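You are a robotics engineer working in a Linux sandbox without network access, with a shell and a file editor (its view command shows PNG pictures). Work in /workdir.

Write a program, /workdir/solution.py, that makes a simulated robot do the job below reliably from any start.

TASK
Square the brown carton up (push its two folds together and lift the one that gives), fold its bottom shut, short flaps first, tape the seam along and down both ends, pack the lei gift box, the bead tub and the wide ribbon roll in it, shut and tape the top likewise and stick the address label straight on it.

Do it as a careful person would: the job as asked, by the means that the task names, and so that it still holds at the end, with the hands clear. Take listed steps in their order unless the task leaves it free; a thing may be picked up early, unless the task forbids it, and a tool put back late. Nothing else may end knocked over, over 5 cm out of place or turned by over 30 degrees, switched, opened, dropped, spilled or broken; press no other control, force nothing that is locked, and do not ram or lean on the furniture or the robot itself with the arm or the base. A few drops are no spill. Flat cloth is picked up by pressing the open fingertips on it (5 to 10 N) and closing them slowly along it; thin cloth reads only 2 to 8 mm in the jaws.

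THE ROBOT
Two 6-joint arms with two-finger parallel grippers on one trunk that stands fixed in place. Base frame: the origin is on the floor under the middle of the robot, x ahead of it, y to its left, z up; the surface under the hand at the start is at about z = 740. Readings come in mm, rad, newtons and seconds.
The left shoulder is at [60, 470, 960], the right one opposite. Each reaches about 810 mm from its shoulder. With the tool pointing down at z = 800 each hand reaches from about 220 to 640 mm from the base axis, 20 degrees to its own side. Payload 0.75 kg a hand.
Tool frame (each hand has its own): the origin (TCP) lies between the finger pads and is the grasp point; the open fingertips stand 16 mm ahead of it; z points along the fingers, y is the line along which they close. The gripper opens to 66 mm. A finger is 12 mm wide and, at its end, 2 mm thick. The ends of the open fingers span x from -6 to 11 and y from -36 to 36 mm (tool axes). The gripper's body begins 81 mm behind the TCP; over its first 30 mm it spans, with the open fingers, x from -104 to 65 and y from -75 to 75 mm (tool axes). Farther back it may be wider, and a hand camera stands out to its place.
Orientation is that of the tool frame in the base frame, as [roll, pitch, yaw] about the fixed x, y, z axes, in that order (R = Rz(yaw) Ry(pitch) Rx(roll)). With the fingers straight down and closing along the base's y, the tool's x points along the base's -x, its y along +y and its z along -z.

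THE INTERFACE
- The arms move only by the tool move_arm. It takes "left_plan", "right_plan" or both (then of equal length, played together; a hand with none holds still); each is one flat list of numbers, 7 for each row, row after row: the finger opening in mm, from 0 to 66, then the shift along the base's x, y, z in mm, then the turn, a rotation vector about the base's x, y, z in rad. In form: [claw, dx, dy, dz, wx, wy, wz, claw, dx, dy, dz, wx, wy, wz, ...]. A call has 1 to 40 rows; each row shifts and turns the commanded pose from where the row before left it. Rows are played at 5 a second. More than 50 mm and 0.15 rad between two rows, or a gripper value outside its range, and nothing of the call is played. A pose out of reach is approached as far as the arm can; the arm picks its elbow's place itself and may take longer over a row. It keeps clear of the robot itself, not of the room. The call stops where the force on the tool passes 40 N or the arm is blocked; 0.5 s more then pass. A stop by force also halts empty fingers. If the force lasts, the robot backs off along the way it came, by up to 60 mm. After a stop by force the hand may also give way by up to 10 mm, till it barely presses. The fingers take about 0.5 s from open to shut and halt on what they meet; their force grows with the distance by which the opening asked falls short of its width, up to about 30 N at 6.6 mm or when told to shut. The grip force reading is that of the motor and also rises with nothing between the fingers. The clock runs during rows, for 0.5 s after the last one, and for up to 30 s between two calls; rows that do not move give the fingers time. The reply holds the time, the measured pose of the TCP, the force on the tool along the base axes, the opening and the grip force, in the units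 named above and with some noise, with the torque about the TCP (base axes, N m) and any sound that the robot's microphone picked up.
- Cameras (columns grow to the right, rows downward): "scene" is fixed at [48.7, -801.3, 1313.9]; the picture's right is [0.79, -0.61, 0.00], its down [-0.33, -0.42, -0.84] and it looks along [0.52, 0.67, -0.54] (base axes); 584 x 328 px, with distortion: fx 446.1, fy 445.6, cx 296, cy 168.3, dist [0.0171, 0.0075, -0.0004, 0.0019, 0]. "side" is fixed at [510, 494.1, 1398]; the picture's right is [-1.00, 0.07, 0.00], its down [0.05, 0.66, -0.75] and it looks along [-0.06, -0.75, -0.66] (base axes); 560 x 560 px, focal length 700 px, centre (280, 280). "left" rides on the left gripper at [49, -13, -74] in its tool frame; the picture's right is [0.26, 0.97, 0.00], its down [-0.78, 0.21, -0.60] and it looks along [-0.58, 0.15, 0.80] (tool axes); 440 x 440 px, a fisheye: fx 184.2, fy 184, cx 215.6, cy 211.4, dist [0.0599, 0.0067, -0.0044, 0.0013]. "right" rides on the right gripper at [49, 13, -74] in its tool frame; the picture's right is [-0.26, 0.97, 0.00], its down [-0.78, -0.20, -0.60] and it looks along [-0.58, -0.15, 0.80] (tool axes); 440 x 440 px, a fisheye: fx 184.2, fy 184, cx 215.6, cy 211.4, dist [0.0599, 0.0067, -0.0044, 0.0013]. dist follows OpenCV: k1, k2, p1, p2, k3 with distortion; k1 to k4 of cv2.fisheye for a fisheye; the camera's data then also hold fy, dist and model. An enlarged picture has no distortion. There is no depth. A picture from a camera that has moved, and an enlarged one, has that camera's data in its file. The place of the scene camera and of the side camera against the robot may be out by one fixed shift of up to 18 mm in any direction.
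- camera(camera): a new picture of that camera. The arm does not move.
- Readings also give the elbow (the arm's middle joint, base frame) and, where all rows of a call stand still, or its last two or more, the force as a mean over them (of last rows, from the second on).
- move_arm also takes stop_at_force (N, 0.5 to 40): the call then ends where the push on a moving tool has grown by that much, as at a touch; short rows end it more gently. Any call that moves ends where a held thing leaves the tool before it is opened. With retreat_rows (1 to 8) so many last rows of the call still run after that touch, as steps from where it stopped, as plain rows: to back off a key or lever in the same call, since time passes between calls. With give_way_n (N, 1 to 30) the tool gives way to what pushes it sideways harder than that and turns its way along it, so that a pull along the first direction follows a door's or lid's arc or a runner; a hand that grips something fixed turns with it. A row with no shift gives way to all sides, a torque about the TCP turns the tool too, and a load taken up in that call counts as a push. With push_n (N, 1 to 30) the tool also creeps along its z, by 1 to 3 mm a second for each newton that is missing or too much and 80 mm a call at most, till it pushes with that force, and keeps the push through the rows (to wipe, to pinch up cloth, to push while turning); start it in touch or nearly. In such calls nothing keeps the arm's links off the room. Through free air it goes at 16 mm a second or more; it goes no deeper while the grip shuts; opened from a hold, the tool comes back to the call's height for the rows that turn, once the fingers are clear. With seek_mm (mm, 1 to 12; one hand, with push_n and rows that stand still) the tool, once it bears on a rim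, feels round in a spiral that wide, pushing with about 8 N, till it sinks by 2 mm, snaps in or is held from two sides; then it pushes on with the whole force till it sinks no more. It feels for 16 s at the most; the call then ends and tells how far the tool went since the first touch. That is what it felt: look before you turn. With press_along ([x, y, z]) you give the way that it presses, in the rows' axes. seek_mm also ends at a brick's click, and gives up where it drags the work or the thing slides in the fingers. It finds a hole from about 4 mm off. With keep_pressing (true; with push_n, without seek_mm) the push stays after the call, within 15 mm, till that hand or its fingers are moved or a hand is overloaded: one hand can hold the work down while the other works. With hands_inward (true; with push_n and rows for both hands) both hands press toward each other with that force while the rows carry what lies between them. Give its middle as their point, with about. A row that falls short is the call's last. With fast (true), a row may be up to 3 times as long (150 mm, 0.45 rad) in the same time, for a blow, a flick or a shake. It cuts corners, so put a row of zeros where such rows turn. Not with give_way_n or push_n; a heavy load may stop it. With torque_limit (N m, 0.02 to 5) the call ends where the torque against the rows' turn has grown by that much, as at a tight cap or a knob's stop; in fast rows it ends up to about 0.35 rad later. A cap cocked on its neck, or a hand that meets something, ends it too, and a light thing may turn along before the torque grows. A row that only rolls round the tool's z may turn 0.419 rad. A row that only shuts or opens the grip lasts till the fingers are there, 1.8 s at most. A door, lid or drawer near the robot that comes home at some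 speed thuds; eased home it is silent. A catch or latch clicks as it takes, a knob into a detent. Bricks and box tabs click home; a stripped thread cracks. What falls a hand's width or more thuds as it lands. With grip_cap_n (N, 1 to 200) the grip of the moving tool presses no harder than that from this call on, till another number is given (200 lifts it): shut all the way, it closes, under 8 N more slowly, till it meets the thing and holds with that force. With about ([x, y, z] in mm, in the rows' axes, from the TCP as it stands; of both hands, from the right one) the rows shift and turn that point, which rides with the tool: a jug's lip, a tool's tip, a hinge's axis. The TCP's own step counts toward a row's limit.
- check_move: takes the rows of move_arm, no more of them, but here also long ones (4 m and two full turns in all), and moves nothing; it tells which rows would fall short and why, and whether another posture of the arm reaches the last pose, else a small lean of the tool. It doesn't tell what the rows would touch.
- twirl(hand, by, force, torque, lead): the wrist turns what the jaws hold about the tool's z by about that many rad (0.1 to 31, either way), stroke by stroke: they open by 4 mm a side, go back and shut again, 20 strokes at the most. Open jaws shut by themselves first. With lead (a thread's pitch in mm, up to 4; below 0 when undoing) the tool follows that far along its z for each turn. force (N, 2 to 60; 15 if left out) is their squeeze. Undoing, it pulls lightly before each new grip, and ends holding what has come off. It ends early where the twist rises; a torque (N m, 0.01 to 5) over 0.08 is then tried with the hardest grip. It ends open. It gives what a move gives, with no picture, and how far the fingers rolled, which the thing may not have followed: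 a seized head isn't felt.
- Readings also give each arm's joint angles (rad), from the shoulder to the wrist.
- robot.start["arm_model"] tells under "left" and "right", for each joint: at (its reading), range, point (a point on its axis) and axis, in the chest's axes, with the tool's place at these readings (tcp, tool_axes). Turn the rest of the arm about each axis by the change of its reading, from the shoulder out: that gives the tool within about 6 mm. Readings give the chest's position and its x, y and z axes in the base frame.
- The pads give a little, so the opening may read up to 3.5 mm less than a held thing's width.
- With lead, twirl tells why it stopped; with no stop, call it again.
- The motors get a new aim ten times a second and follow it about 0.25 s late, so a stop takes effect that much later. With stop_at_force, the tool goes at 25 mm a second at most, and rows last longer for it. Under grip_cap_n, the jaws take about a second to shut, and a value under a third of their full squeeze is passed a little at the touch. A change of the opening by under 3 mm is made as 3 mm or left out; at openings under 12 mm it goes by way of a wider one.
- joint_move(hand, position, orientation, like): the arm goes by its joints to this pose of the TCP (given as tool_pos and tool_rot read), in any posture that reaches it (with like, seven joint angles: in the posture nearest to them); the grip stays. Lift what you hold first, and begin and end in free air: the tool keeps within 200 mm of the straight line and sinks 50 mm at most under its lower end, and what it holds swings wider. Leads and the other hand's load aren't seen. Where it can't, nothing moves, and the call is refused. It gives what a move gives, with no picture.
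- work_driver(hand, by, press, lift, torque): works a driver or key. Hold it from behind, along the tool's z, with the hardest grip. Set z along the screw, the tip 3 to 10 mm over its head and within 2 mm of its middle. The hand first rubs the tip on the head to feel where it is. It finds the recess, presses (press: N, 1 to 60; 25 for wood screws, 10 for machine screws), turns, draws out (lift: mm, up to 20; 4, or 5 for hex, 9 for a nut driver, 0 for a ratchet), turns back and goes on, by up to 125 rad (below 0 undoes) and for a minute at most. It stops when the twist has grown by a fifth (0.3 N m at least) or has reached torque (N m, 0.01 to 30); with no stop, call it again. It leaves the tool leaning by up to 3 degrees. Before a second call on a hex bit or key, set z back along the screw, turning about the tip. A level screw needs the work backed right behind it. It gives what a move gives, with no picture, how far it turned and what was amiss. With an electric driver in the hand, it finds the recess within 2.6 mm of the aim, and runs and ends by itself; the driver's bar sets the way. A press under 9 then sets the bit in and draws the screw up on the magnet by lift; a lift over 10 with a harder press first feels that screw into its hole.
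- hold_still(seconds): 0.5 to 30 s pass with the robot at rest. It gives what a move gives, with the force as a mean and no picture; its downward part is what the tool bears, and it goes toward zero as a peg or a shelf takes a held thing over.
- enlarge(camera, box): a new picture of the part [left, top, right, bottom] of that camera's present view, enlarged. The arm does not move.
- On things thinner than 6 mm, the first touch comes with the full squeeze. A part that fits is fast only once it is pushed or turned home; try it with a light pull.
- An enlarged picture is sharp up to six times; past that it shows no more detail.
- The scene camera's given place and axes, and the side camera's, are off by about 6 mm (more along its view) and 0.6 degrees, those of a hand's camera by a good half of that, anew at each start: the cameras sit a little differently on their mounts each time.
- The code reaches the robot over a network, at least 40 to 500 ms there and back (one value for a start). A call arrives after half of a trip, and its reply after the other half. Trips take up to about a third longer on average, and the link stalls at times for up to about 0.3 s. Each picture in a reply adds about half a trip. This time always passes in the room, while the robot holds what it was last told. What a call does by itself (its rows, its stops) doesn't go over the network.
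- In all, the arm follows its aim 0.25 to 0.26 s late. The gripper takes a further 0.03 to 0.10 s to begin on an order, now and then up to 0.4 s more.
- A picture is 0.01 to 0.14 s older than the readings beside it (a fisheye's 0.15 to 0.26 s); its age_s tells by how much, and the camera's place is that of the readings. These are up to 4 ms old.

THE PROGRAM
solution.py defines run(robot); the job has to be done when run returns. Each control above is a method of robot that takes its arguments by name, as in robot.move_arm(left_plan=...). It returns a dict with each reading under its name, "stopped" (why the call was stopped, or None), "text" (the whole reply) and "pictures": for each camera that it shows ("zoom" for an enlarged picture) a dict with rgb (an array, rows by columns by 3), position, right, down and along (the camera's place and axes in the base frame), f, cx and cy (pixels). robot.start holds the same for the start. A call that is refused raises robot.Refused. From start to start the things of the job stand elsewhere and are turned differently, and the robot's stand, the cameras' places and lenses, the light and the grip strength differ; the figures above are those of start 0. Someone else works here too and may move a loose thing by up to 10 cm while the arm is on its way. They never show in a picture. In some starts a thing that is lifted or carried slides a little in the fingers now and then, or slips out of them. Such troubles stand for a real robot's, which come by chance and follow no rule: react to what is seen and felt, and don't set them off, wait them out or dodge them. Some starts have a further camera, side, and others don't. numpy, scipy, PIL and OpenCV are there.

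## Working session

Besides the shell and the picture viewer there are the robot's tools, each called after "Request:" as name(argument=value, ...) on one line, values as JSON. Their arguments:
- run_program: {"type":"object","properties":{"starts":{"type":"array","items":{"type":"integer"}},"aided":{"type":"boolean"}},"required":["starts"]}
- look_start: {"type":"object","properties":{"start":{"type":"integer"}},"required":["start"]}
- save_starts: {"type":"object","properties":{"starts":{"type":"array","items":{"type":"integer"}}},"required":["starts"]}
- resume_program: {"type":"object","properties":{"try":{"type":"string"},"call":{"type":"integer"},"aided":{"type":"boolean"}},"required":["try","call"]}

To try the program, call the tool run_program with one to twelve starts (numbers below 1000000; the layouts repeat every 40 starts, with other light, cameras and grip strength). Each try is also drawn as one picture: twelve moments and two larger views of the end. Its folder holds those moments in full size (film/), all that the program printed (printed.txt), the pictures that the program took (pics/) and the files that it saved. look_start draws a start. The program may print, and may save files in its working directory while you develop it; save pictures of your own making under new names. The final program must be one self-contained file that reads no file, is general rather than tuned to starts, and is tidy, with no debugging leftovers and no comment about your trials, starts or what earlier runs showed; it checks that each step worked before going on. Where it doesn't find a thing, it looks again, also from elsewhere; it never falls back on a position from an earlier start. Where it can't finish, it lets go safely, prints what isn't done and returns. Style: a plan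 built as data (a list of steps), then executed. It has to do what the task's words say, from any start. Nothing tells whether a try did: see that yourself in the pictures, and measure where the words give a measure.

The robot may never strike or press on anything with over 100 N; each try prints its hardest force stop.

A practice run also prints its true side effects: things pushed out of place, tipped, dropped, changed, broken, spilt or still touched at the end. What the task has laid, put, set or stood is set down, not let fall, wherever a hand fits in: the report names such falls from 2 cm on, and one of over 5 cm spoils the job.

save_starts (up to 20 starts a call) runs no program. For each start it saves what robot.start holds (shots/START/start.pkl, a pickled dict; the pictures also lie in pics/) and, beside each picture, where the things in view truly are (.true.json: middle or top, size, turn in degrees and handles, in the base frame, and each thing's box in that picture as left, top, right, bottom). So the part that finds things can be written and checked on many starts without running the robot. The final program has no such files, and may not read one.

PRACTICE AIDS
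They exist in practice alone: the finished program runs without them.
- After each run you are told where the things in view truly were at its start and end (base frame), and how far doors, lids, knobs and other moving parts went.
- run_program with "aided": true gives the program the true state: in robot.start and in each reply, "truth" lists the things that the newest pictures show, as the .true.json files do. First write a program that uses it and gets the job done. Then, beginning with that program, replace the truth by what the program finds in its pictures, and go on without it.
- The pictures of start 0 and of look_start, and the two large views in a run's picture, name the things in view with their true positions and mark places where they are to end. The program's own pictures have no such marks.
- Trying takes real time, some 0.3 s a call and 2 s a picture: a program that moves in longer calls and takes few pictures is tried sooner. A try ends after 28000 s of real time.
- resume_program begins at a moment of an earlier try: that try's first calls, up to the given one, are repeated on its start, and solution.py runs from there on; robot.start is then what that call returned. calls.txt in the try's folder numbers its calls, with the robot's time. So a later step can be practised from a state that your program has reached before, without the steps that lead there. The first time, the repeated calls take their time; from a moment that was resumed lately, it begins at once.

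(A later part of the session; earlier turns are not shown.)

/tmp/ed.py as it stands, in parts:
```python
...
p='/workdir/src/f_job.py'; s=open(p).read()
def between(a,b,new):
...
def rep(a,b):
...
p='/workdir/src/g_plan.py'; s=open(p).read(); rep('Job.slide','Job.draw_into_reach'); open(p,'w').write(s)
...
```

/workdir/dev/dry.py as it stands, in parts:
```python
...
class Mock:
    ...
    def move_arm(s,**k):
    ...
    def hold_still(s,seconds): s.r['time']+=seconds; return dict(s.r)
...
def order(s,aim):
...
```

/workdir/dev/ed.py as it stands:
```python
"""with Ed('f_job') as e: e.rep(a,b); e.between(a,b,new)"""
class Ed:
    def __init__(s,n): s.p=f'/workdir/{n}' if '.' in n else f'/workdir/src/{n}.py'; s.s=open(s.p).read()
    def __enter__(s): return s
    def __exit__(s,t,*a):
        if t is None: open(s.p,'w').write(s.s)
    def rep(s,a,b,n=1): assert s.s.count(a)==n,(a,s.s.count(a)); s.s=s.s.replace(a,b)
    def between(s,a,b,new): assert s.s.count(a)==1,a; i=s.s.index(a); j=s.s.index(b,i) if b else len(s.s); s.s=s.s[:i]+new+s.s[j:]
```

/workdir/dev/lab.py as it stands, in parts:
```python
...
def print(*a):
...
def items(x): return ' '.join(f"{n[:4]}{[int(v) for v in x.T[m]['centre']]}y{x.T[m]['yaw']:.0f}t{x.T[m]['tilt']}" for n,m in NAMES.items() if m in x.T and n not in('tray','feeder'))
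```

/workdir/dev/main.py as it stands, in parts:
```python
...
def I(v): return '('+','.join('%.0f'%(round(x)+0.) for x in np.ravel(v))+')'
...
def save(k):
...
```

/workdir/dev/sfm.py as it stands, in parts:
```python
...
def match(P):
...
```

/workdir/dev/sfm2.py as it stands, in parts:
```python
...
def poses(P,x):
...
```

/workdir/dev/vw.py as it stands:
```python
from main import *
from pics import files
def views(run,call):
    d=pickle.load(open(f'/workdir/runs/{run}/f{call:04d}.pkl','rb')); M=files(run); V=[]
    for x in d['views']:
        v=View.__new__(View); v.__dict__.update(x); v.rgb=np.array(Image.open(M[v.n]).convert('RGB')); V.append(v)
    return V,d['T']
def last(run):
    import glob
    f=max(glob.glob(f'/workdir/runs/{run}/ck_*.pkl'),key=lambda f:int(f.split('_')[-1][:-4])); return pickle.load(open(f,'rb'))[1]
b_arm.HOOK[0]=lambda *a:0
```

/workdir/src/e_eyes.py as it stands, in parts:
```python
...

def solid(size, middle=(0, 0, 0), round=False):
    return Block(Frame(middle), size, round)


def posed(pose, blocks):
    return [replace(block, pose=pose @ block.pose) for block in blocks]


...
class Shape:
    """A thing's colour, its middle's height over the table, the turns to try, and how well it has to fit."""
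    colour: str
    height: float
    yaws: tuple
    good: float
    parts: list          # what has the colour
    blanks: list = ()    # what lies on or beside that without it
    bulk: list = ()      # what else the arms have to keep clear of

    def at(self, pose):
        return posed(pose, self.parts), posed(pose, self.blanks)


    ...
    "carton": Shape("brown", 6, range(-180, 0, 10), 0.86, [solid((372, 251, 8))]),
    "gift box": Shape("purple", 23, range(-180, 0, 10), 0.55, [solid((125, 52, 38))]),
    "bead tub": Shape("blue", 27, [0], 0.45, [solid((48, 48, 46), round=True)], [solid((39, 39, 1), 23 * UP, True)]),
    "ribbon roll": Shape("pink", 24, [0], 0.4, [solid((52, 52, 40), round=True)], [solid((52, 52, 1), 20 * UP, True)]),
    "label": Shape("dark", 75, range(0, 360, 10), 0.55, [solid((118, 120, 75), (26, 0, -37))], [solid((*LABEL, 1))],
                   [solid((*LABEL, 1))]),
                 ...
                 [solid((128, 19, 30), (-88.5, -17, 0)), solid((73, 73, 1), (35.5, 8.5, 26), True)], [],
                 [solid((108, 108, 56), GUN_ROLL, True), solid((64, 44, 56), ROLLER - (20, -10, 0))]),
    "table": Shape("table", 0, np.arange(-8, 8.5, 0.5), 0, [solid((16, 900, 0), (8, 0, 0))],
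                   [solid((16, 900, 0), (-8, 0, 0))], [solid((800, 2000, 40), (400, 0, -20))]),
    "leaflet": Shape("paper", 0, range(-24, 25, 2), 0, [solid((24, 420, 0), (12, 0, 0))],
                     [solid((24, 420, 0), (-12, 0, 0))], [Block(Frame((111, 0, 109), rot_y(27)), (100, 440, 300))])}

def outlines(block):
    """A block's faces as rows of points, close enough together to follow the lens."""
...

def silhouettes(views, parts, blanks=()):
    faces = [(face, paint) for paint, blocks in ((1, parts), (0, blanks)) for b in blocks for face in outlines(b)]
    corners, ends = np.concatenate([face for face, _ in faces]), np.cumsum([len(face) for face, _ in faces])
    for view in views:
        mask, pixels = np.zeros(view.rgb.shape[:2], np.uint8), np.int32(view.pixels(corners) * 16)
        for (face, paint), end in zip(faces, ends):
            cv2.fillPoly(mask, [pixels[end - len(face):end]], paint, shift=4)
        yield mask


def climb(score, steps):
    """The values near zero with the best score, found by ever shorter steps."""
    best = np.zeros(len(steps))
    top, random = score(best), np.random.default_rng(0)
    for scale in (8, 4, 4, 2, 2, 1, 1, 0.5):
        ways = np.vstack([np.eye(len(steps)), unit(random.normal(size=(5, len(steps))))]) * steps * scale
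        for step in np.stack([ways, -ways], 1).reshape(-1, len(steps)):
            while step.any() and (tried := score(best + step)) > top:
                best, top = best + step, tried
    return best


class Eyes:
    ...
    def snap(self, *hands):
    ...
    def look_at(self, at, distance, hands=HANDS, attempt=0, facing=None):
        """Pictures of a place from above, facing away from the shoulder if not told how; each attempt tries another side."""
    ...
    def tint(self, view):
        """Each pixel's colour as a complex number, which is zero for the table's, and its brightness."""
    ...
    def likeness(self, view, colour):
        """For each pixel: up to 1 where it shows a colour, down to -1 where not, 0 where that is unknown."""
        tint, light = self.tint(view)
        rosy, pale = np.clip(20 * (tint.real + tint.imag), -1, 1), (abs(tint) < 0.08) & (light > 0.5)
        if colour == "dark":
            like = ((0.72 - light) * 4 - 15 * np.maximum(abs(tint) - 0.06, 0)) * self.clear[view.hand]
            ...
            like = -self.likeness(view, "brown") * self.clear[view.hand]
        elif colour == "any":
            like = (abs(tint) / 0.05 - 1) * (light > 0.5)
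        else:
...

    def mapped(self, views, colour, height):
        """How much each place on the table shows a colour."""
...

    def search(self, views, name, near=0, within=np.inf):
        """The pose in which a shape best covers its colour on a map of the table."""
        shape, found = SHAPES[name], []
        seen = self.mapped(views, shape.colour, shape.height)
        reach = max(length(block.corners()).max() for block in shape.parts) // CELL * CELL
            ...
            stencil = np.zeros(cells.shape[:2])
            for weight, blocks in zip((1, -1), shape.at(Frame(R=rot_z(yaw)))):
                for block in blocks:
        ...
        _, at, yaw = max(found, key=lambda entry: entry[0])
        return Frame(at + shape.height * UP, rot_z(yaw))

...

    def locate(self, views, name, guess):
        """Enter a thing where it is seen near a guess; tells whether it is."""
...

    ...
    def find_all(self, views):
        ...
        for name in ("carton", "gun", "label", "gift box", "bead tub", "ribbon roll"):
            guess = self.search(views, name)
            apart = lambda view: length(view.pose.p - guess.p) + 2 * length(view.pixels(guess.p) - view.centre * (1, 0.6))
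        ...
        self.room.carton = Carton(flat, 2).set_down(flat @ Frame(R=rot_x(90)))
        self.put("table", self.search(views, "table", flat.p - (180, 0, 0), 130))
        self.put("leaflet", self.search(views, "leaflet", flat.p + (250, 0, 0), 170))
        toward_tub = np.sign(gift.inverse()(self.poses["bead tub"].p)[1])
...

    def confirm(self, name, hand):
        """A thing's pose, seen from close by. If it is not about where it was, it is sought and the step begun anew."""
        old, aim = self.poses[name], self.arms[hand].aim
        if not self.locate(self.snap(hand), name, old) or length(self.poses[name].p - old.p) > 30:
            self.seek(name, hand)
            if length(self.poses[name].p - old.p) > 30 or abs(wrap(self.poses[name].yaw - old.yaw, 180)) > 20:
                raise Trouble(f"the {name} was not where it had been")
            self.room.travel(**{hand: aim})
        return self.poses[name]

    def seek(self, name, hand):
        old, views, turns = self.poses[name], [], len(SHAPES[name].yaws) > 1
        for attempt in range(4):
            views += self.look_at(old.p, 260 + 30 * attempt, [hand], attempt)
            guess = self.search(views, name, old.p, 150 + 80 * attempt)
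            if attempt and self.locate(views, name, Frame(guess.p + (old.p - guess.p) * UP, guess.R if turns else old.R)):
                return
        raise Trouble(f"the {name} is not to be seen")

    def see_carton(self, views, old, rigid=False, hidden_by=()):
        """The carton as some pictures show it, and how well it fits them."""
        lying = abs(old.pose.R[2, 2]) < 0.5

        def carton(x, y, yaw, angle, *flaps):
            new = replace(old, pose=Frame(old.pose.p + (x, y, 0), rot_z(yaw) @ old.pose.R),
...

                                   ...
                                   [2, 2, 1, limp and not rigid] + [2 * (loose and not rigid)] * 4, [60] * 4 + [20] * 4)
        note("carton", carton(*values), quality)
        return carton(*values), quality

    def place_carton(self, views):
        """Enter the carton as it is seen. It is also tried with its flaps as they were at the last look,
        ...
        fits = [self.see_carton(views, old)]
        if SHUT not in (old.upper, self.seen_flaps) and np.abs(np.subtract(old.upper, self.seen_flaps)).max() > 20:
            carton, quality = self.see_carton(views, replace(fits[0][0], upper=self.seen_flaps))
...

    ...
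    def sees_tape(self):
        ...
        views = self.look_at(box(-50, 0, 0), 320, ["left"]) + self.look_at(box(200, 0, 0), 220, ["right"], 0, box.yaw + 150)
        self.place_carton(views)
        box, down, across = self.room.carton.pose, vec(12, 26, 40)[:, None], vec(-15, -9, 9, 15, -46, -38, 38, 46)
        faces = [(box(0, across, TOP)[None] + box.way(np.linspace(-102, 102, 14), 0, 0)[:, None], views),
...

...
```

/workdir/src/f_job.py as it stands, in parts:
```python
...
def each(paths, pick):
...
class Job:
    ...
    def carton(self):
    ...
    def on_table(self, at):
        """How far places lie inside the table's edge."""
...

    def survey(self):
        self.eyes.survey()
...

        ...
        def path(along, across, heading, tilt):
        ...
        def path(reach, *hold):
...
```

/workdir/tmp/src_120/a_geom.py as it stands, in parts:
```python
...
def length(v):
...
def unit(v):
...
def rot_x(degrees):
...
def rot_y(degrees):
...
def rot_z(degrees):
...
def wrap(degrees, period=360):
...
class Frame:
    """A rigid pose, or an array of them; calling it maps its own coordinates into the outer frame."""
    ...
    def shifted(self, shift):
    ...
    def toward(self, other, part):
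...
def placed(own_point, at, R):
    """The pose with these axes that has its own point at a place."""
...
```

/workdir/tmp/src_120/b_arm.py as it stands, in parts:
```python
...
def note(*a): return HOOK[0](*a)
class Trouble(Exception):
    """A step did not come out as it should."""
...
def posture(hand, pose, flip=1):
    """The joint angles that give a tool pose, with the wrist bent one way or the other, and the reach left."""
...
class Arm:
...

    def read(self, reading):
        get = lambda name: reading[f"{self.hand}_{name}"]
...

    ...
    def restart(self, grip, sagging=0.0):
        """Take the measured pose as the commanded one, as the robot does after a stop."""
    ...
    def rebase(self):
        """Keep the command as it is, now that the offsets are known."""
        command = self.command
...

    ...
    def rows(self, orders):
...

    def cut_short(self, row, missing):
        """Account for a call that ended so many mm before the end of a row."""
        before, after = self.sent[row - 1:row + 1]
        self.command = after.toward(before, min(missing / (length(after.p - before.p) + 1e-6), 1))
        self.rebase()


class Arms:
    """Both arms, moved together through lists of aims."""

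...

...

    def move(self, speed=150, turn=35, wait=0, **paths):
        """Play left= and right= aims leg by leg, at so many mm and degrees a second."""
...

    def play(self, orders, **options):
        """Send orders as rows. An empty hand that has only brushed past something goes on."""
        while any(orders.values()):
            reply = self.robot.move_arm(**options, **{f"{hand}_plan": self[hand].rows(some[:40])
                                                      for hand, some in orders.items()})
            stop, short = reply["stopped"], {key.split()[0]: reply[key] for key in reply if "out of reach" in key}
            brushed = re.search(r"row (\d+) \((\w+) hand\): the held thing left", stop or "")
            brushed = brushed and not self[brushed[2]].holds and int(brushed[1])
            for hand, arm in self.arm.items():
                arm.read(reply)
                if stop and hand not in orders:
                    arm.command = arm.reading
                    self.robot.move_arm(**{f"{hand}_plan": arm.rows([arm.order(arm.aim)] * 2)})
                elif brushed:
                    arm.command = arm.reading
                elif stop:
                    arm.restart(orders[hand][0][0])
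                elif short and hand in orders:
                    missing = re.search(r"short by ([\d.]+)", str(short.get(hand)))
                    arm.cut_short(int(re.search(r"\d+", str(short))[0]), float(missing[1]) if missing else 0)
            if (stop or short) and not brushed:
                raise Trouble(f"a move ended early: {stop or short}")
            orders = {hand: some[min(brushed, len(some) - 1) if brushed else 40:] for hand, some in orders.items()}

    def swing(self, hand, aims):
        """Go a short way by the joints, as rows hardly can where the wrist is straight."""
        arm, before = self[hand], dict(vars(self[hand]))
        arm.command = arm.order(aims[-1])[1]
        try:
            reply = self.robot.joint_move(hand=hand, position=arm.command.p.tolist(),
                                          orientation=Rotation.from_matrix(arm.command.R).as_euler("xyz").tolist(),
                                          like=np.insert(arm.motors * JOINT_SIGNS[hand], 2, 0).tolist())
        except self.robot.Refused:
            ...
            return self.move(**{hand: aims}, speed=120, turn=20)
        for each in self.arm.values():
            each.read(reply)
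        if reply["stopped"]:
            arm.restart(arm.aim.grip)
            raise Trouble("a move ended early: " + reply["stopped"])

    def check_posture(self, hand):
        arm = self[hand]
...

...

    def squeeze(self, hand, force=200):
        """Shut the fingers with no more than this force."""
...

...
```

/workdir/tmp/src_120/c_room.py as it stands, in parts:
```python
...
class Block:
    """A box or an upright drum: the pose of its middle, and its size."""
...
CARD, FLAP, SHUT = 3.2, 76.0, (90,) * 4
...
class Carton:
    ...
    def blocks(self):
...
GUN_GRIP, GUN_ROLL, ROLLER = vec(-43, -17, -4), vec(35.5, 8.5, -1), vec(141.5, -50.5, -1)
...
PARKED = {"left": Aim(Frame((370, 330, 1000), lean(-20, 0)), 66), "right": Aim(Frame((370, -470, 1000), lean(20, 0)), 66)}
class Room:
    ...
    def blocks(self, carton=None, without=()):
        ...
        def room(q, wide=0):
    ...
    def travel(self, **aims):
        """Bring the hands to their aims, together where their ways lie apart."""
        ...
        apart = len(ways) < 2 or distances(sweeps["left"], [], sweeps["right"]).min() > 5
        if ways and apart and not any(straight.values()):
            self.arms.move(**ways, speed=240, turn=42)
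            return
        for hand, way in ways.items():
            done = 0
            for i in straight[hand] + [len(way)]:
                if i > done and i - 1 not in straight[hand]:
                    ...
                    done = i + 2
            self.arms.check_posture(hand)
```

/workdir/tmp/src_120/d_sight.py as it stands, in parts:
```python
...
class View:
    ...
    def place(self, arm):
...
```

```bash
cd /workdir && for d in runs/11[0-9]_* runs/120_*; do [ -f $d/log.txt ] && awk -v d=$(basename $d) '/==/{s=$3; if(s==11)p=1} /TROUBLE/&&((s>=10&&s<=12)||s>=17||s==8||s==3){print d,"["s"]",substr($0,1,120)} END{if(p)printf "%s packed; ",d}' $d/log.txt; done; cat > tmp/t7.py <<'E'
import sys; sys.path.insert(0,'/workdir/dev')
from vw import *
V,T=views('120_start12',388); print(T['red tape gun'])
for run,call,pts in(('120_start3',404,[(0,140,60),(0,110,50),(0,200,110),(0,215,150),(0,150,120),(0,150,15),(2,100,115),(2,35,85),(2,110,82),(2,142,95)]),('120_start13',677,[(0,230,33),(0,320,95),(0,335,82),(1,275,130),(1,285,135),(1,245,70)])):
    V,T=views(run,call); j=last(run)
    for i,x,y in pts:
        t,l=j.eyes.tint(V[i]); t=t[y-1:y+2,x+39:x+42].mean(); print((i,x,y),'%.0f %.2f %.2f'%(np.degrees(np.angle(t)),abs(t),l[y,x+40]),end='; ')
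    print()
V,T=views('120_start13',697); Image.fromarray(np.hstack([cv2.resize(V[i].rgb[20:170,220:420],None,fx=3,fy=3,interpolation=cv2.INTER_CUBIC) for i in(1,3)])).save('/workdir/tmp/m.png')
E
python3 tmp/t7.py
```

```text
111_start25 packed; 111_start27 [3] 257 TROUBLE the carton does not slide ['stand_on_end:412', 'bring:236'] 
111_start33 [3] 184 TROUBLE the carton does not look as it should ['stand_on_end:410', 'find_carton:291'] 
111_start33 [3] 201 TROUBLE the carton does not look as it should ['stand_on_end:410', 'find_carton:291'] 
117_start0 packed; 117_start11 [18] 745 TROUBLE there is no free place on the table ['stick_label:878', 'spot:80', 'best_spot:230'] 
117_start11 [18] 754 TROUBLE there is no free place on the table ['stick_label:878', 'spot:80', 'best_spot:230'] 
117_start11 [18] 763 TROUBLE there is no free place on the table ['stick_label:878', 'spot:80', 'best_spot:230'] 
117_start11 packed; 117_start27 packed; 117_start33 [17] 863 TROUBLE a move ended early: left hand out of reach, approached as far as the arm can: row 6 (row 6: the arm would me
117_start33 [17] 867 TROUBLE the right arm finds no free way ['tape:833', 'ready:265', 'find_carton:312', 'look_at:111', 'travel:276', 'w
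117_start33 packed; 117_start6 [18] 803 TROUBLE it found no way there; nothing moved ['stick_label:888', 'travel:290', 'swing:227', 'f:19', 'call:68', '_ans
117_start6 [18] 833 TROUBLE the label is not to be seen ['stick_label:880', 'confirm:262', 'seek:272'] 
117_start6 [18] 859 TROUBLE the label is not to be seen ['stick_label:880', 'confirm:262', 'seek:272'] 
117_start6 packed; 119_start11 [3] 189 TROUBLE the right arm finds no free way ['stand_on_end:438', 'bring:260', 'slide:235', 'approach:135', 'travel:276',
119_start11 [8] 443 TROUBLE there is no free place on the table ['turn_over:447', 'carry:423', 'spot:80', 'best_spot:230'] 
119_start11 [8] 451 TROUBLE there is no free place on the table ['turn_over:447', 'carry:423', 'spot:80', 'best_spot:230'] 
119_start5 [11] 565 TROUBLE the ribbon roll was not where it had been ['pack:640', 'transfer:592', 'confirm:263'] 
119_start5 [11] 584 TROUBLE the ribbon roll was not where it had been ['pack:640', 'transfer:592', 'confirm:263'] 
119_start5 packed; 120_start0 packed; 120_start1 packed; 120_start11 [12] 526 TROUBLE a move ended early: stopped in row 4 (right hand): the held thing left the tool; the commanded pose is now t
120_start11 [12] 531 TROUBLE a move ended early: {'left': 'row 19 (row 19: the arm would meet the other arm; short by 4.0 mm and 0.017 ra
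120_start11 [12] 534 TROUBLE the left arm finds no free way ['pack:662', 'seek:270', 'look_at:111', 'travel:288', 'way:90', 'way:277'] 
120_start11 [12] 537 TROUBLE the left arm finds no free way ['pack:662', 'seek:270', 'look_at:111', 'travel:288', 'way:90', 'way:277'] 
120_start11 [12] 540 TROUBLE the left arm finds no free way ['pack:662', 'seek:270', 'look_at:111', 'travel:288', 'way:90', 'way:277'] 
120_start11 packed; 120_start2 packed; 120_start6 packed; 120_start7 packed; 120_start9 packed; {'name': 'red tape gun', 'centre': [363.0, -631.0, 781.0], 'size': [307.0, 125.0, 58.0], 'yaw': -6.0, 'tilt': 90, 'foot_top_z': [643.0, 919.0], 'handles': [[277.0, -623.0, 743.0]]}
(0, 140, 60) -41 0.19 0.91; (0, 110, 50) -46 0.22 0.85; (0, 200, 110) -44 0.32 0.61; (0, 215, 150) -42 0.23 0.72; (0, 150, 120) -40 0.15 0.36; (0, 150, 15) -14 0.02 0.70; (2, 100, 115) -47 0.25 0.88; (2, 35, 85) -4 0.35 0.81; (2, 110, 82) -3 0.28 0.66; (2, 142, 95) -39 0.18 0.67; 
(0, 230, 33) -5 0.24 1.09; (0, 320, 95) -14 0.30 1.00; (0, 335, 82) 18 0.02 0.92; (1, 275, 130) -42 0.22 0.99; (1, 285, 135) -3 0.31 1.03; (1, 245, 70) -4 0.26 1.18; 
```

View /workdir/tmp/m.png

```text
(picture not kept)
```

```bash
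cd /workdir && cat > tmp/e1.py <<'E'
from ed import *
with Ed('e_eyes') as e:
    e.rep('''    bulk: list = ()      # what else the arms have to keep clear of
''','''    bulk: list = ()      # what else the arms have to keep clear of
    fallen: list = ()    # how it may lie after a fall: its height, and its turns about its length and its width
''')
    e.between('''    "gift box": Shape(''','''    "label": Shape(''','''    "gift box": Shape("purple", 23, range(-180, 0, 10), 0.55, [solid((125, 52, 38))], fallen=[(27, 90, 0)]),
    "bead tub": Shape("blue", 27, [0], 0.45, [solid((48, 48, 46), round=True)], [solid((39, 39, 1), 23 * UP, True)],
                      fallen=[(25, 90, 0), (24, 180, 0)]),
    "ribbon roll": Shape("pink", 24, [0], 0.4, [solid((52, 52, 40), round=True)],
                         [Block(Frame(R=rot_x(turn)) @ Frame(20 * UP), (52, 52, 1), True) for turn in (0, 180)],
                         fallen=[(27, 90, 0)]),
''')
    e.rep('''ROLLER - (20, -10, 0))]),''','''ROLLER - (20, -10, 0))],
                 [(42, 90, -9), (50, -90, -20), (27, 180, 0)]),''')
    e.between('def silhouettes(','def climb(','''def silhouettes(views, parts, blanks=()):
    """The pixels that some blocks cover in each view; a thin disc shows only from its front."""
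    faces = [(b, face, paint) for paint, blocks in ((1, parts), (0, blanks)) for b in blocks for face in outlines(b)]
    corners, ends = np.concatenate([face for _, face, _ in faces]), np.cumsum([len(face) for _, face, _ in faces])
    for view in views:
        mask, pixels = np.zeros(view.rgb.shape[:2], np.uint8), np.int32(view.pixels(corners) * 16)
        for (block, face, paint), end in zip(faces, ends):
            if not block.round or block.size[2] > 1 or (view.pose.p - block.pose.p) @ block.pose.R[:, 2] > 0:
                cv2.fillPoly(mask, [pixels[end - len(face):end]], paint, shift=4)
        yield mask


''')
    e.between('    def search(','        seen = self.mapped(views, shape.colour','''    def search(self, views, shape, near=0, within=np.inf, tipped=np.eye(3)):
        """The pose in which a shape best covers its colour on a map of the table."""
        found = []
''')
    e.rep('shape.at(Frame(R=rot_z(yaw)))','shape.at(Frame(R=rot_z(yaw) @ tipped))')
    e.rep('return Frame(at + shape.height * UP, rot_z(yaw))','return Frame(at + shape.height * UP, rot_z(yaw) @ tipped)')
    e.rep('self.search(views, name)','self.search(views, SHAPES[name])')
    e.rep('self.search(views, "table",','self.search(views, SHAPES["table"],')
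    e.rep('self.search(views, "leaflet",','self.search(views, SHAPES["leaflet"],')
    e.between('    def locate(','    def survey(','''    def match(self, views, shape, guess):
        """The pose near a guess in which a shape fits best, and how well."""
        pose = lambda x, y, yaw: Frame(guess.p + (x, y, 0), rot_z(yaw) @ guess.R)
        turns = len(shape.yaws) > 1 or not stands(guess)
        values, quality = self.fit(views, shape.colour, lambda *v: shape.at(pose(*v)), (1, 1, turns / 2))
        return pose(*values), quality

    def locate(self, views, name, guess):
        """Enter a thing where it is seen near a guess; tells whether it is."""
        pose, quality = self.match(views, SHAPES[name], guess)
        note("locate", name, pose, quality)
        seen = quality > SHAPES[name].good * (1 if pose.R[2, 2] > 0.5 else 0.7)
        if seen:
            self.put(name, pose)
        return seen

    def likeliest(self, views, name, near):
        """The pose in which a thing best fits near a place, upright or fallen. The gun's brown tape tells its ends apart."""
        shape, found = SHAPES[name], []
        for height, roll, pitch in [(shape.height, 0, 0), *shape.fallen]:
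            tipped = rot_y(pitch) @ rot_x(roll)
            for yaws in np.split(np.arange(0, 360, 10), 3) if roll else [shape.yaws]:
                guess = self.search(views, replace(shape, height=height, yaws=yaws), near, 220, tipped)
                pose, quality = self.match(views, shape, guess)
                if name == "gun":
                    quality *= 0.5 + self.fit(views, "brown", lambda: [posed(pose, shape.bulk[:1])], ())[1]
                found.append((quality * (1 if roll else 1.15), pose))
        note("ways", np.array([100 * q for q, _ in found]))
        return max(found, key=lambda entry: entry[0])[1]

''')
    e.between('    def confirm(','    def see_carton(','''    def confirm(self, name, hand):
        """A thing's pose, seen from close by. If it is not about as it was, it is sought and the step begun anew."""
        old, aim = self.poses[name], self.arms[hand].aim
        if not self.locate(self.snap(hand), name, old) or length(self.poses[name].p - old.p) > 30:
            new = self.seek(name, hand)
            turned = len(SHAPES[name].yaws) > 1 and abs(wrap(new.yaw - old.yaw, 180)) > 20
            if length(new.p - old.p) > 30 or turned or new.R[2] @ old.R[2] < 0.7:
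                raise Trouble(f"the {name} was not where it had been")
            self.room.travel(**{hand: aim})
        return self.poses[name]

    def seek(self, name, hand):
        """Look for a thing from several sides, ever farther round its last place."""
        at, views = self.poses[name].p, []
        self.room.travel(**{OTHER[hand]: PARKED[OTHER[hand]]})
        for attempt in range(6):
            with suppress(Trouble):
                views += self.look_at(at, 300 + 10 * attempt, [hand], attempt)
                at = self.search(views, SHAPES[name], self.poses[name].p, 200 + 70 * attempt).p
            if len(views) > 2 and self.locate(views[-3:], name, self.likeliest(views[-3:], name, at)):
                return self.poses[name]
        raise Trouble(f"the {name} is not to be seen")

''')
    e.rep('''def posed(pose, blocks):''','''def stands(pose):
    return abs(pose.R[2, 2]) > 0.5


def posed(pose, blocks):''')
    e.rep('lying = abs(old.pose.R[2, 2]) < 0.5','lying = not stands(old.pose)')
    e.rep('''        note("carton", carton(*values), quality)
        return carton(*values), quality
''','''        note("carton", carton(*values), quality)
        seen = carton(*values)
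        return replace(seen, upper=SHUT) if min(seen.upper) > 76 else seen, quality
''')
    e.rep('if SHUT not in (old.upper, self.seen_flaps) and','if self.seen_flaps != SHUT and')
    e.rep('''        self.place_carton(views)
        box, down''','''        if self.place_carton(views) and self.room.carton.upper != SHUT:
            return False
        box, down''')
    e.rep('for step in np.stack([ways, -ways], 1).reshape(-1, len(steps)):','for step in np.concatenate(np.stack([ways, -ways], 1)):')
with Ed('b_arm') as e:
    e.rep('''    def read(self, reading):''','''    def has_lost_it(self):
        return self.width < self.holds - 8

    def read(self, reading):''')
    e.between('    def cut_short(','class Arms:','''    def cut_short(self, row, missing):
        """Account for a call that ended so many mm before the end of a row."""
        before, after = self.sent[row - 1:row + 1]
        self.command = after.toward(before, min(missing / (length(after.p - before.p) + 1e-6), 1))


''')
    e.rep('"""Keep the command as it is, now that the offsets are known."""','"""Go on from where the tool is, with the command as it is."""')
    e.between('    def play(','    def swing(','''    def play(self, orders, **options):
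        """Send orders as rows. They go on where a row has fallen only a little short."""
        while any(orders.values()):
            plans = {f"{hand}_plan": self[hand].rows(some[:40]) for hand, some in orders.items()}
            reply = self.read(self.robot.move_arm(**options, **plans))
            done, short = 40, {key.split()[0]: reply[key] for key in reply if "out of reach" in key}
            if reply["stopped"]:
                done = self.after_stop(reply["stopped"], orders)
            elif short:
                done = int(re.search(r"\\d+", str(short))[0])
                missing = {hand: sum(map(float, re.findall(r"short by ([\\d.]+)", str(short.get(hand)))[:1])) for hand in orders}
                note("short", str(short)[:150])
                for hand in orders:
                    self[hand].cut_short(done, missing[hand])
                if not 0 < max(missing.values()) < 30:
                    raise Trouble(f"a move ended early: {short}")
            orders = {hand: some[done:] for hand, some in orders.items()}

    def after_stop(self, why, orders):
        """The row to go on from, where a hand has only brushed past something or still has what it held."""
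        for hand, arm in self.arm.items():
            arm.command = arm.reading
            if hand not in orders:
                self.robot.move_arm(**{f"{hand}_plan": arm.rows([arm.order(arm.aim)] * 2)})
        left = re.search(r"row (\\d+) \\((\\w+) hand\\): the held thing left", why)
        if left and not self[left[2]].has_lost_it():
            return min(int(left[1]), max(map(len, orders.values())) - 1)
        for hand, some in orders.items():
            self[hand].restart(some[0][0])
        raise Trouble("a move ended early: " + why)

''')
    e.rep('''    def move(self, speed''','''    def read(self, reply):
        for arm in self.arm.values():
            arm.read(reply)
        return reply

    def move(self, speed''')
    e.rep('''        for each in self.arm.values():
            each.read(reply)
        if reply["stopped"]:
''','''        if self.read(reply)["stopped"]:
''')
    e.between('    def check_posture(','    def squeeze(','''    def check_place(self, hand):
        """A tool that stands well off its aim in free air is sent there once more."""
        arm = self[hand]
        if np.abs(arm.joints + arm.offset - arm.q).max() > 0.3:
            arm.rebase()
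            raise Trouble(f"the {hand} arm has not come to its place")
        if length(arm.pose.p - arm.aim.pose.p) > 28:
            note("astray", hand, arm.pose.p - arm.aim.pose.p)
            self.swing(hand, [arm.aim])

    def withdraw(self, hand):
        """Ease a hand's push, open it unless it carries something, and draw it back and up within the arm's reach."""
        arm = self[hand]
        arm.rebase()
        here = Aim(arm.pose, 0 if arm.width < 1.2 else np.clip(arm.width, 30, 66))
        away = here.pose.shifted(30 * UP - here.pose.way(0, 0, 55))
        inward = unit(SHOULDER[hand] - away(0, 0, -HAND)) * max(40 - posture(hand, away)[1], 0)
        self.move(**{hand: [here, here, away.shifted(inward)]}, speed=60)
        self.swing(hand, [arm.aim])

    def rest(self, seconds):
        self.read(self.robot.hold_still(seconds=seconds))

''')
with Ed('c_room') as e:
    e.between('''        if ways and apart and not any(straight''','''            done = 0
''','''        if ways and apart and not any(straight.values()):
            self.arms.move(**ways, speed=240, turn=42)
            ways = {}
        for hand, way in ways.items():
''')
    e.rep('''            self.arms.check_posture(hand)
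''','''        for hand in aims:
            self.arms.check_place(hand)
''')
E
PYTHONPATH=dev python3 tmp/e1.py && cat > tmp/t7.py <<'E'
import sys; sys.path.insert(0,'/workdir/dev')
from vw import *
b_arm.HOOK[0]=lambda k,*a:k=='ways' and print(I(a[0]),end=' ')
for run,call in(('120_start3',404),('120_start3',424),('120_start12',388),('120_start13',677),('120_start13',697),('120_start2',742)):
    V,T=views(run,call); j=last(run); t=T['red tape gun']; V=V[-3:]; t0=time.time()
    at=j.eyes.search(V,SHAPES['gun'],vec(*t['centre']),300).p
    P=j.eyes.likeliest(V,'gun',at); P,q=j.eyes.match(V,SHAPES['gun'],P)
    print(run,I(P.p-t['centre']),I(P.yaw-t['yaw']),I(10*P.R[2]),'q%.2f'%q,I(P(-94.5,-17,0)-t['handles'][0]),'%.1fs'%(time.time()-t0))
E
python3 tmp/t7.py
```

```text
(31,76,30,53,85,32,84,0,16,0) 120_start3 (1,3,9) (-6) (3,-9,0) q0.70 (-8,10,31) 4.2s
(31,72,31,53,85,32,85,0,16,0) 120_start3 (1,2,9) (-6) (3,-9,0) q0.70 (-8,9,31) 4.5s
(29,71,36,54,37,38,47,66,15,0) 120_start12 (-3,1,1) (4) (2,10,0) q0.62 (-8,-3,7) 3.4s
(19,41,28,28,33,30,30,56,22,38) 120_start13 (6,-1,0) (-1) (0,0,-10) q0.76 (6,-3,6) 4.7s
(18,38,28,28,32,29,29,56,22,38) 120_start13 (6,3,0) (1) (0,0,-10) q0.77 (6,1,6) 4.3s
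(118,38,56,27,53,55,26,68,69,29) 120_start2 (-1,2,0) (0) (0,0,10) q0.88 (0,2,0) 3.9s
```

```bash
cd /workdir && cat > tmp/e1.py <<'E'
from ed import *
with Ed('e_eyes') as e:
    e.rep('''def solid(size, middle=(0, 0, 0), round=False):
    return Block(Frame(middle), size, round)''','''def solid(size, middle=(0, 0, 0), round=False, R=np.eye(3)):
    return Block(Frame(middle, R), size, round)''')
    e.rep('''[Block(Frame(R=rot_x(turn)) @ Frame(20 * UP), (52, 52, 1), True) for turn in (0, 180)],''','''[solid((52, 52, 1), 20 * UP, True), solid((52, 52, 1), -20 * UP, True, rot_x(180))],''')
    e.rep('[Block(Frame((111, 0, 109), rot_y(27)), (100, 440, 300))]','[solid((100, 440, 300), (111, 0, 109), R=rot_y(27))]')
    e.rep('''[(42, 90, -9), (50, -90, -20), (27, 180, 0)]),
''','''[(42, 90, -9), (50, -90, -20), (27, 180, -3)]),
    "fallen gun": Shape("red or brown", 0, range(0, 360, 10), 0.6,
                        [solid((134, 20, 31), (-86, -17, 0)), solid((108, 108, 50), GUN_ROLL, True),
                         solid((120, 20, 48), (109, -10, -1), R=rot_z(-50))],
                        [solid((100, 56, 1), (24, 0, -28), R=rot_x(180)),
                         solid((100, 30, 1), (98, -23, -28), R=rot_z(-33) @ rot_x(180))]),
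''')
    e.rep('a thin disc shows only from its front','a thin sheet shows only from its front')
    e.rep('if not block.round or block.size[2] > 1 or (view','if block.size[2] > 1 or (view')
    e.rep('''        elif colour == "any":''','''        elif colour == "red or brown":
            like = np.maximum(self.likeness(view, "red"), self.likeness(view, "brown"))
        elif colour == "any":''')
    e.between('    def match(','    def survey(','''    def match(self, views, name, guess):
        """How well a thing fits near a guess, whether that is good enough, and its pose."""
        shape, hidden_by, fallen = SHAPES[name], [], guess.R[2, 2] < 0.5
        if fallen and name == "gun":
            shape, hidden_by = SHAPES["fallen gun"], self.room.carton.blocks()
        pose = lambda x, y, yaw: Frame(guess.p + (x, y, 0), rot_z(yaw) @ guess.R)
        model = lambda *values: (posed(pose(*values), shape.parts), posed(pose(*values), shape.blanks) + hidden_by)
        values, quality = self.fit(views, shape.colour, model, (1, 1, (fallen or len(shape.yaws) > 1) / 2))
        note("locate", name, pose(*values), quality)
        return quality - 0.05 * fallen, quality > shape.good, pose(*values)

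    def locate(self, views, name, *guesses):
        """Enter a thing where it fits best near some guesses; tells whether it is seen there."""
        _, seen, pose = max((self.match(views, name, guess) for guess in guesses), key=lambda match: match[0])
        if seen:
            self.put(name, pose)
        return seen

    def guesses(self, views, name, near):
        """Where a thing would be near a place if it stood upright, and if it had fallen."""
        shape = SHAPES[name]
        yield self.search(views, shape, near, 30)
        for height, roll, pitch in shape.fallen:
            for yaws in np.split(np.arange(0, 360, 10), 3):
                yield self.search(views, replace(shape, height=height, yaws=yaws), near, 220, rot_y(pitch) @ rot_x(roll))

''')
    e.rep('self.locate(views[-3:], name, self.likeliest(views[-3:], name, at))','self.locate(views[-3:], name, *self.guesses(views[-3:], name, at))')
    e.rep('for step in np.concatenate(np.stack([ways, -ways], 1)):','for step in np.stack([ways, -ways], 1).reshape(-1, len(steps)):')
E
PYTHONPATH=dev python3 tmp/e1.py && cat > tmp/t7.py <<'E'
import sys; sys.path.insert(0,'/workdir/dev')
from vw import *
b_arm.HOOK[0]=lambda k,*a:k=='locate' and print('%.0f'%(100*a[2]),end=' ')
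for run,call in(('120_start3',404),('120_start12',388),('120_start13',677),('120_start2',742)):
    V,T=views(run,call); j=last(run); t=T['red tape gun']; V=V[-3:]; t0=time.time()
    at=j.eyes.search(V,SHAPES['gun'],vec(*t['centre']),300).p
    s=j.eyes.locate(V,'gun',*j.eyes.guesses(V,'gun',at)); P=j.eyes.poses['gun']
    print(run,s,I(P.p-t['centre']),I(P.yaw-t['yaw']),I(10*P.R[2]),I(P(-94.5,-17,0)-t['handles'][0]),'%.1fs'%(time.time()-t0))
E
python3 tmp/t7.py
```

```text
42 69 51 69 74 52 74 39 47 27 120_start3 True (-16,2,9) (-4) (3,-9,0) (-25,7,31) 7.7s
39 70 53 69 65 56 77 36 55 27 120_start12 True (-9,3,9) (-3) (3,-9,0) (-17,9,31) 6.9s
33 41 0 18 33 0 0 70 39 32 120_start13 True (6,5,0) (2) (1,0,-10) (9,1,1) 7.7s
88 53 53 37 76 75 42 59 59 56 120_start2 True (-2,2,0) (0) (0,0,10) (-1,2,0) 7.7s
```

```bash
cd /workdir && cat > tmp/t8.py <<'E'
import sys; sys.path.insert(0,'/workdir/dev')
from vw import *
ims=[]
for run,call,ids,R in(('120_start3',404,(2,3),rot_y(-13)@rot_x(90)),('120_start13',697,(1,),rot_y(-4)@rot_x(180))):
    V,T=views(run,call); t=T['red tape gun']; P=Frame(t['centre'],rot_z(t['yaw'])@R)
    if '13' in run: P=P.shifted((8,3,0))
    for i in ids:
        v=V[i]; m,=silhouettes([v],*SHAPES['fallen gun'].at(P)); im=v.rgb.copy(); im[cv2.dilate(m,np.ones((3,3)))>m]=(0,255,0); u=np.clip(np.int32(v.pixels(P.p)),90,350)
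        ims.append(cv2.resize(im[u[1]-90:u[1]+90,u[0]-90:u[0]+90],None,fx=2.4,fy=2.4,interpolation=cv2.INTER_CUBIC))
Image.fromarray(np.hstack(ims)).save('/workdir/tmp/m.png')
E
python3 tmp/t8.py
```

```text
(no output)
```

View /workdir/tmp/m.png

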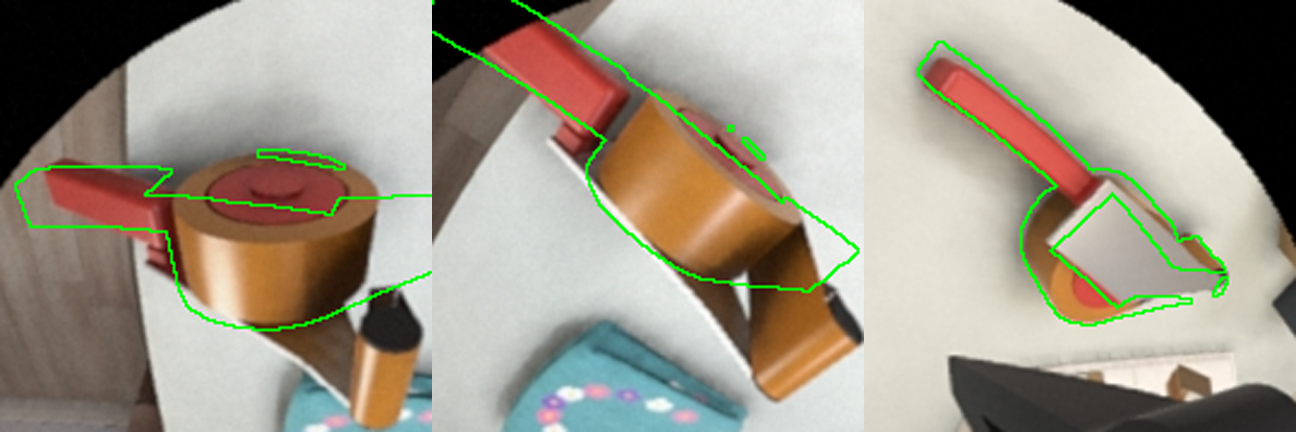

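```bash
cd /workdir && cat > tmp/e1.py <<'E'
from ed import *
with Ed('e_eyes') as e:
    e.between('''                         solid((120, 20, 48), (109''','''    "table": Shape(''','''                         solid((114, 3, 48), (84, -52, -1), R=rot_z(-9)), solid((24, 24, 46), ROLLER, True)],
                        [solid((100, 62, 1), (22, -4, -28), R=rot_z(-9) @ rot_x(180)),
                         solid((90, 34, 1), (100, -32, -28), R=rot_z(-25) @ rot_x(180))]),
''')
    e.rep('[(42, 90, -9), (50, -90, -20), (27, 180, -3)]','[(44, 90, -7), (50, -90, -20), (27, 180, -3)]')
    e.between('''        pose = lambda x, y, yaw: Frame(guess.p + (x, y, 0), rot_z(yaw) @ guess.R)
        model''','''        note("locate"''','''
        def pose(x, y, yaw, rocked):
            return Frame(guess.p + (x, y, 0), rot_z(yaw) @ guess.R) @ placed(GUN_ROLL, GUN_ROLL, rot_z(rocked))

        model = lambda *values: (posed(pose(*values), shape.parts), posed(pose(*values), shape.blanks) + hidden_by)
        steps = 1, 1, (fallen or len(shape.yaws) > 1) / 2, (name == "gun" and not stands(guess)) / 2
        values, quality = self.fit(views, shape.colour, model, steps)
''')
E
PYTHONPATH=dev python3 tmp/e1.py && python3 tmp/t7.py; python3 - <<'E'
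import sys; sys.path.insert(0,'/workdir/dev')
from vw import *
for s in (0,1,2,3,4,5,6,7,9,11,12,13):
    j=last(f'120_start{s}'); print(s,'edge',I(420-j.on_table(vec(420,-650,0))),'home',I([*j.gun_home.p[:2],j.gun_home.yaw]),end='; ')
E
```

```text
42 72 58 71 86 55 86 41 47 34 120_start3 True (2,1,1) (0) (6,-8,0) (1,1,0) 7.5s
39 70 65 65 60 59 84 47 55 34 120_start12 True (1,-1,3) (0) (5,-9,0) (-4,-1,9) 8.1s
32 36 0 0 32 14 18 71 45 34 120_start13 True (8,4,0) (0) (1,0,-10) (8,2,1) 7.4s
88 55 42 39 78 77 45 64 59 57 120_start2 True (-2,2,0) (1) (0,0,10) (0,3,0) 7.4s
0 edge (246) home (458,-618,1); 1 edge (243) home (446,-498,8); 2 edge (245) home (456,-518,1); 3 edge (296) home (520,-506,1); 4 edge (185) home (416,-540,-14); 5 edge (293) home (503,-471,7); 6 edge (244) home (448,-534,-12); 7 edge (233) home (453,-458,0); 9 edge (189) home (384,-590,18); 11 edge (238) home (468,-592,2); 12 edge (293) home (510,-552,-21); 13 edge (300) home (522,-613,-7); 
```

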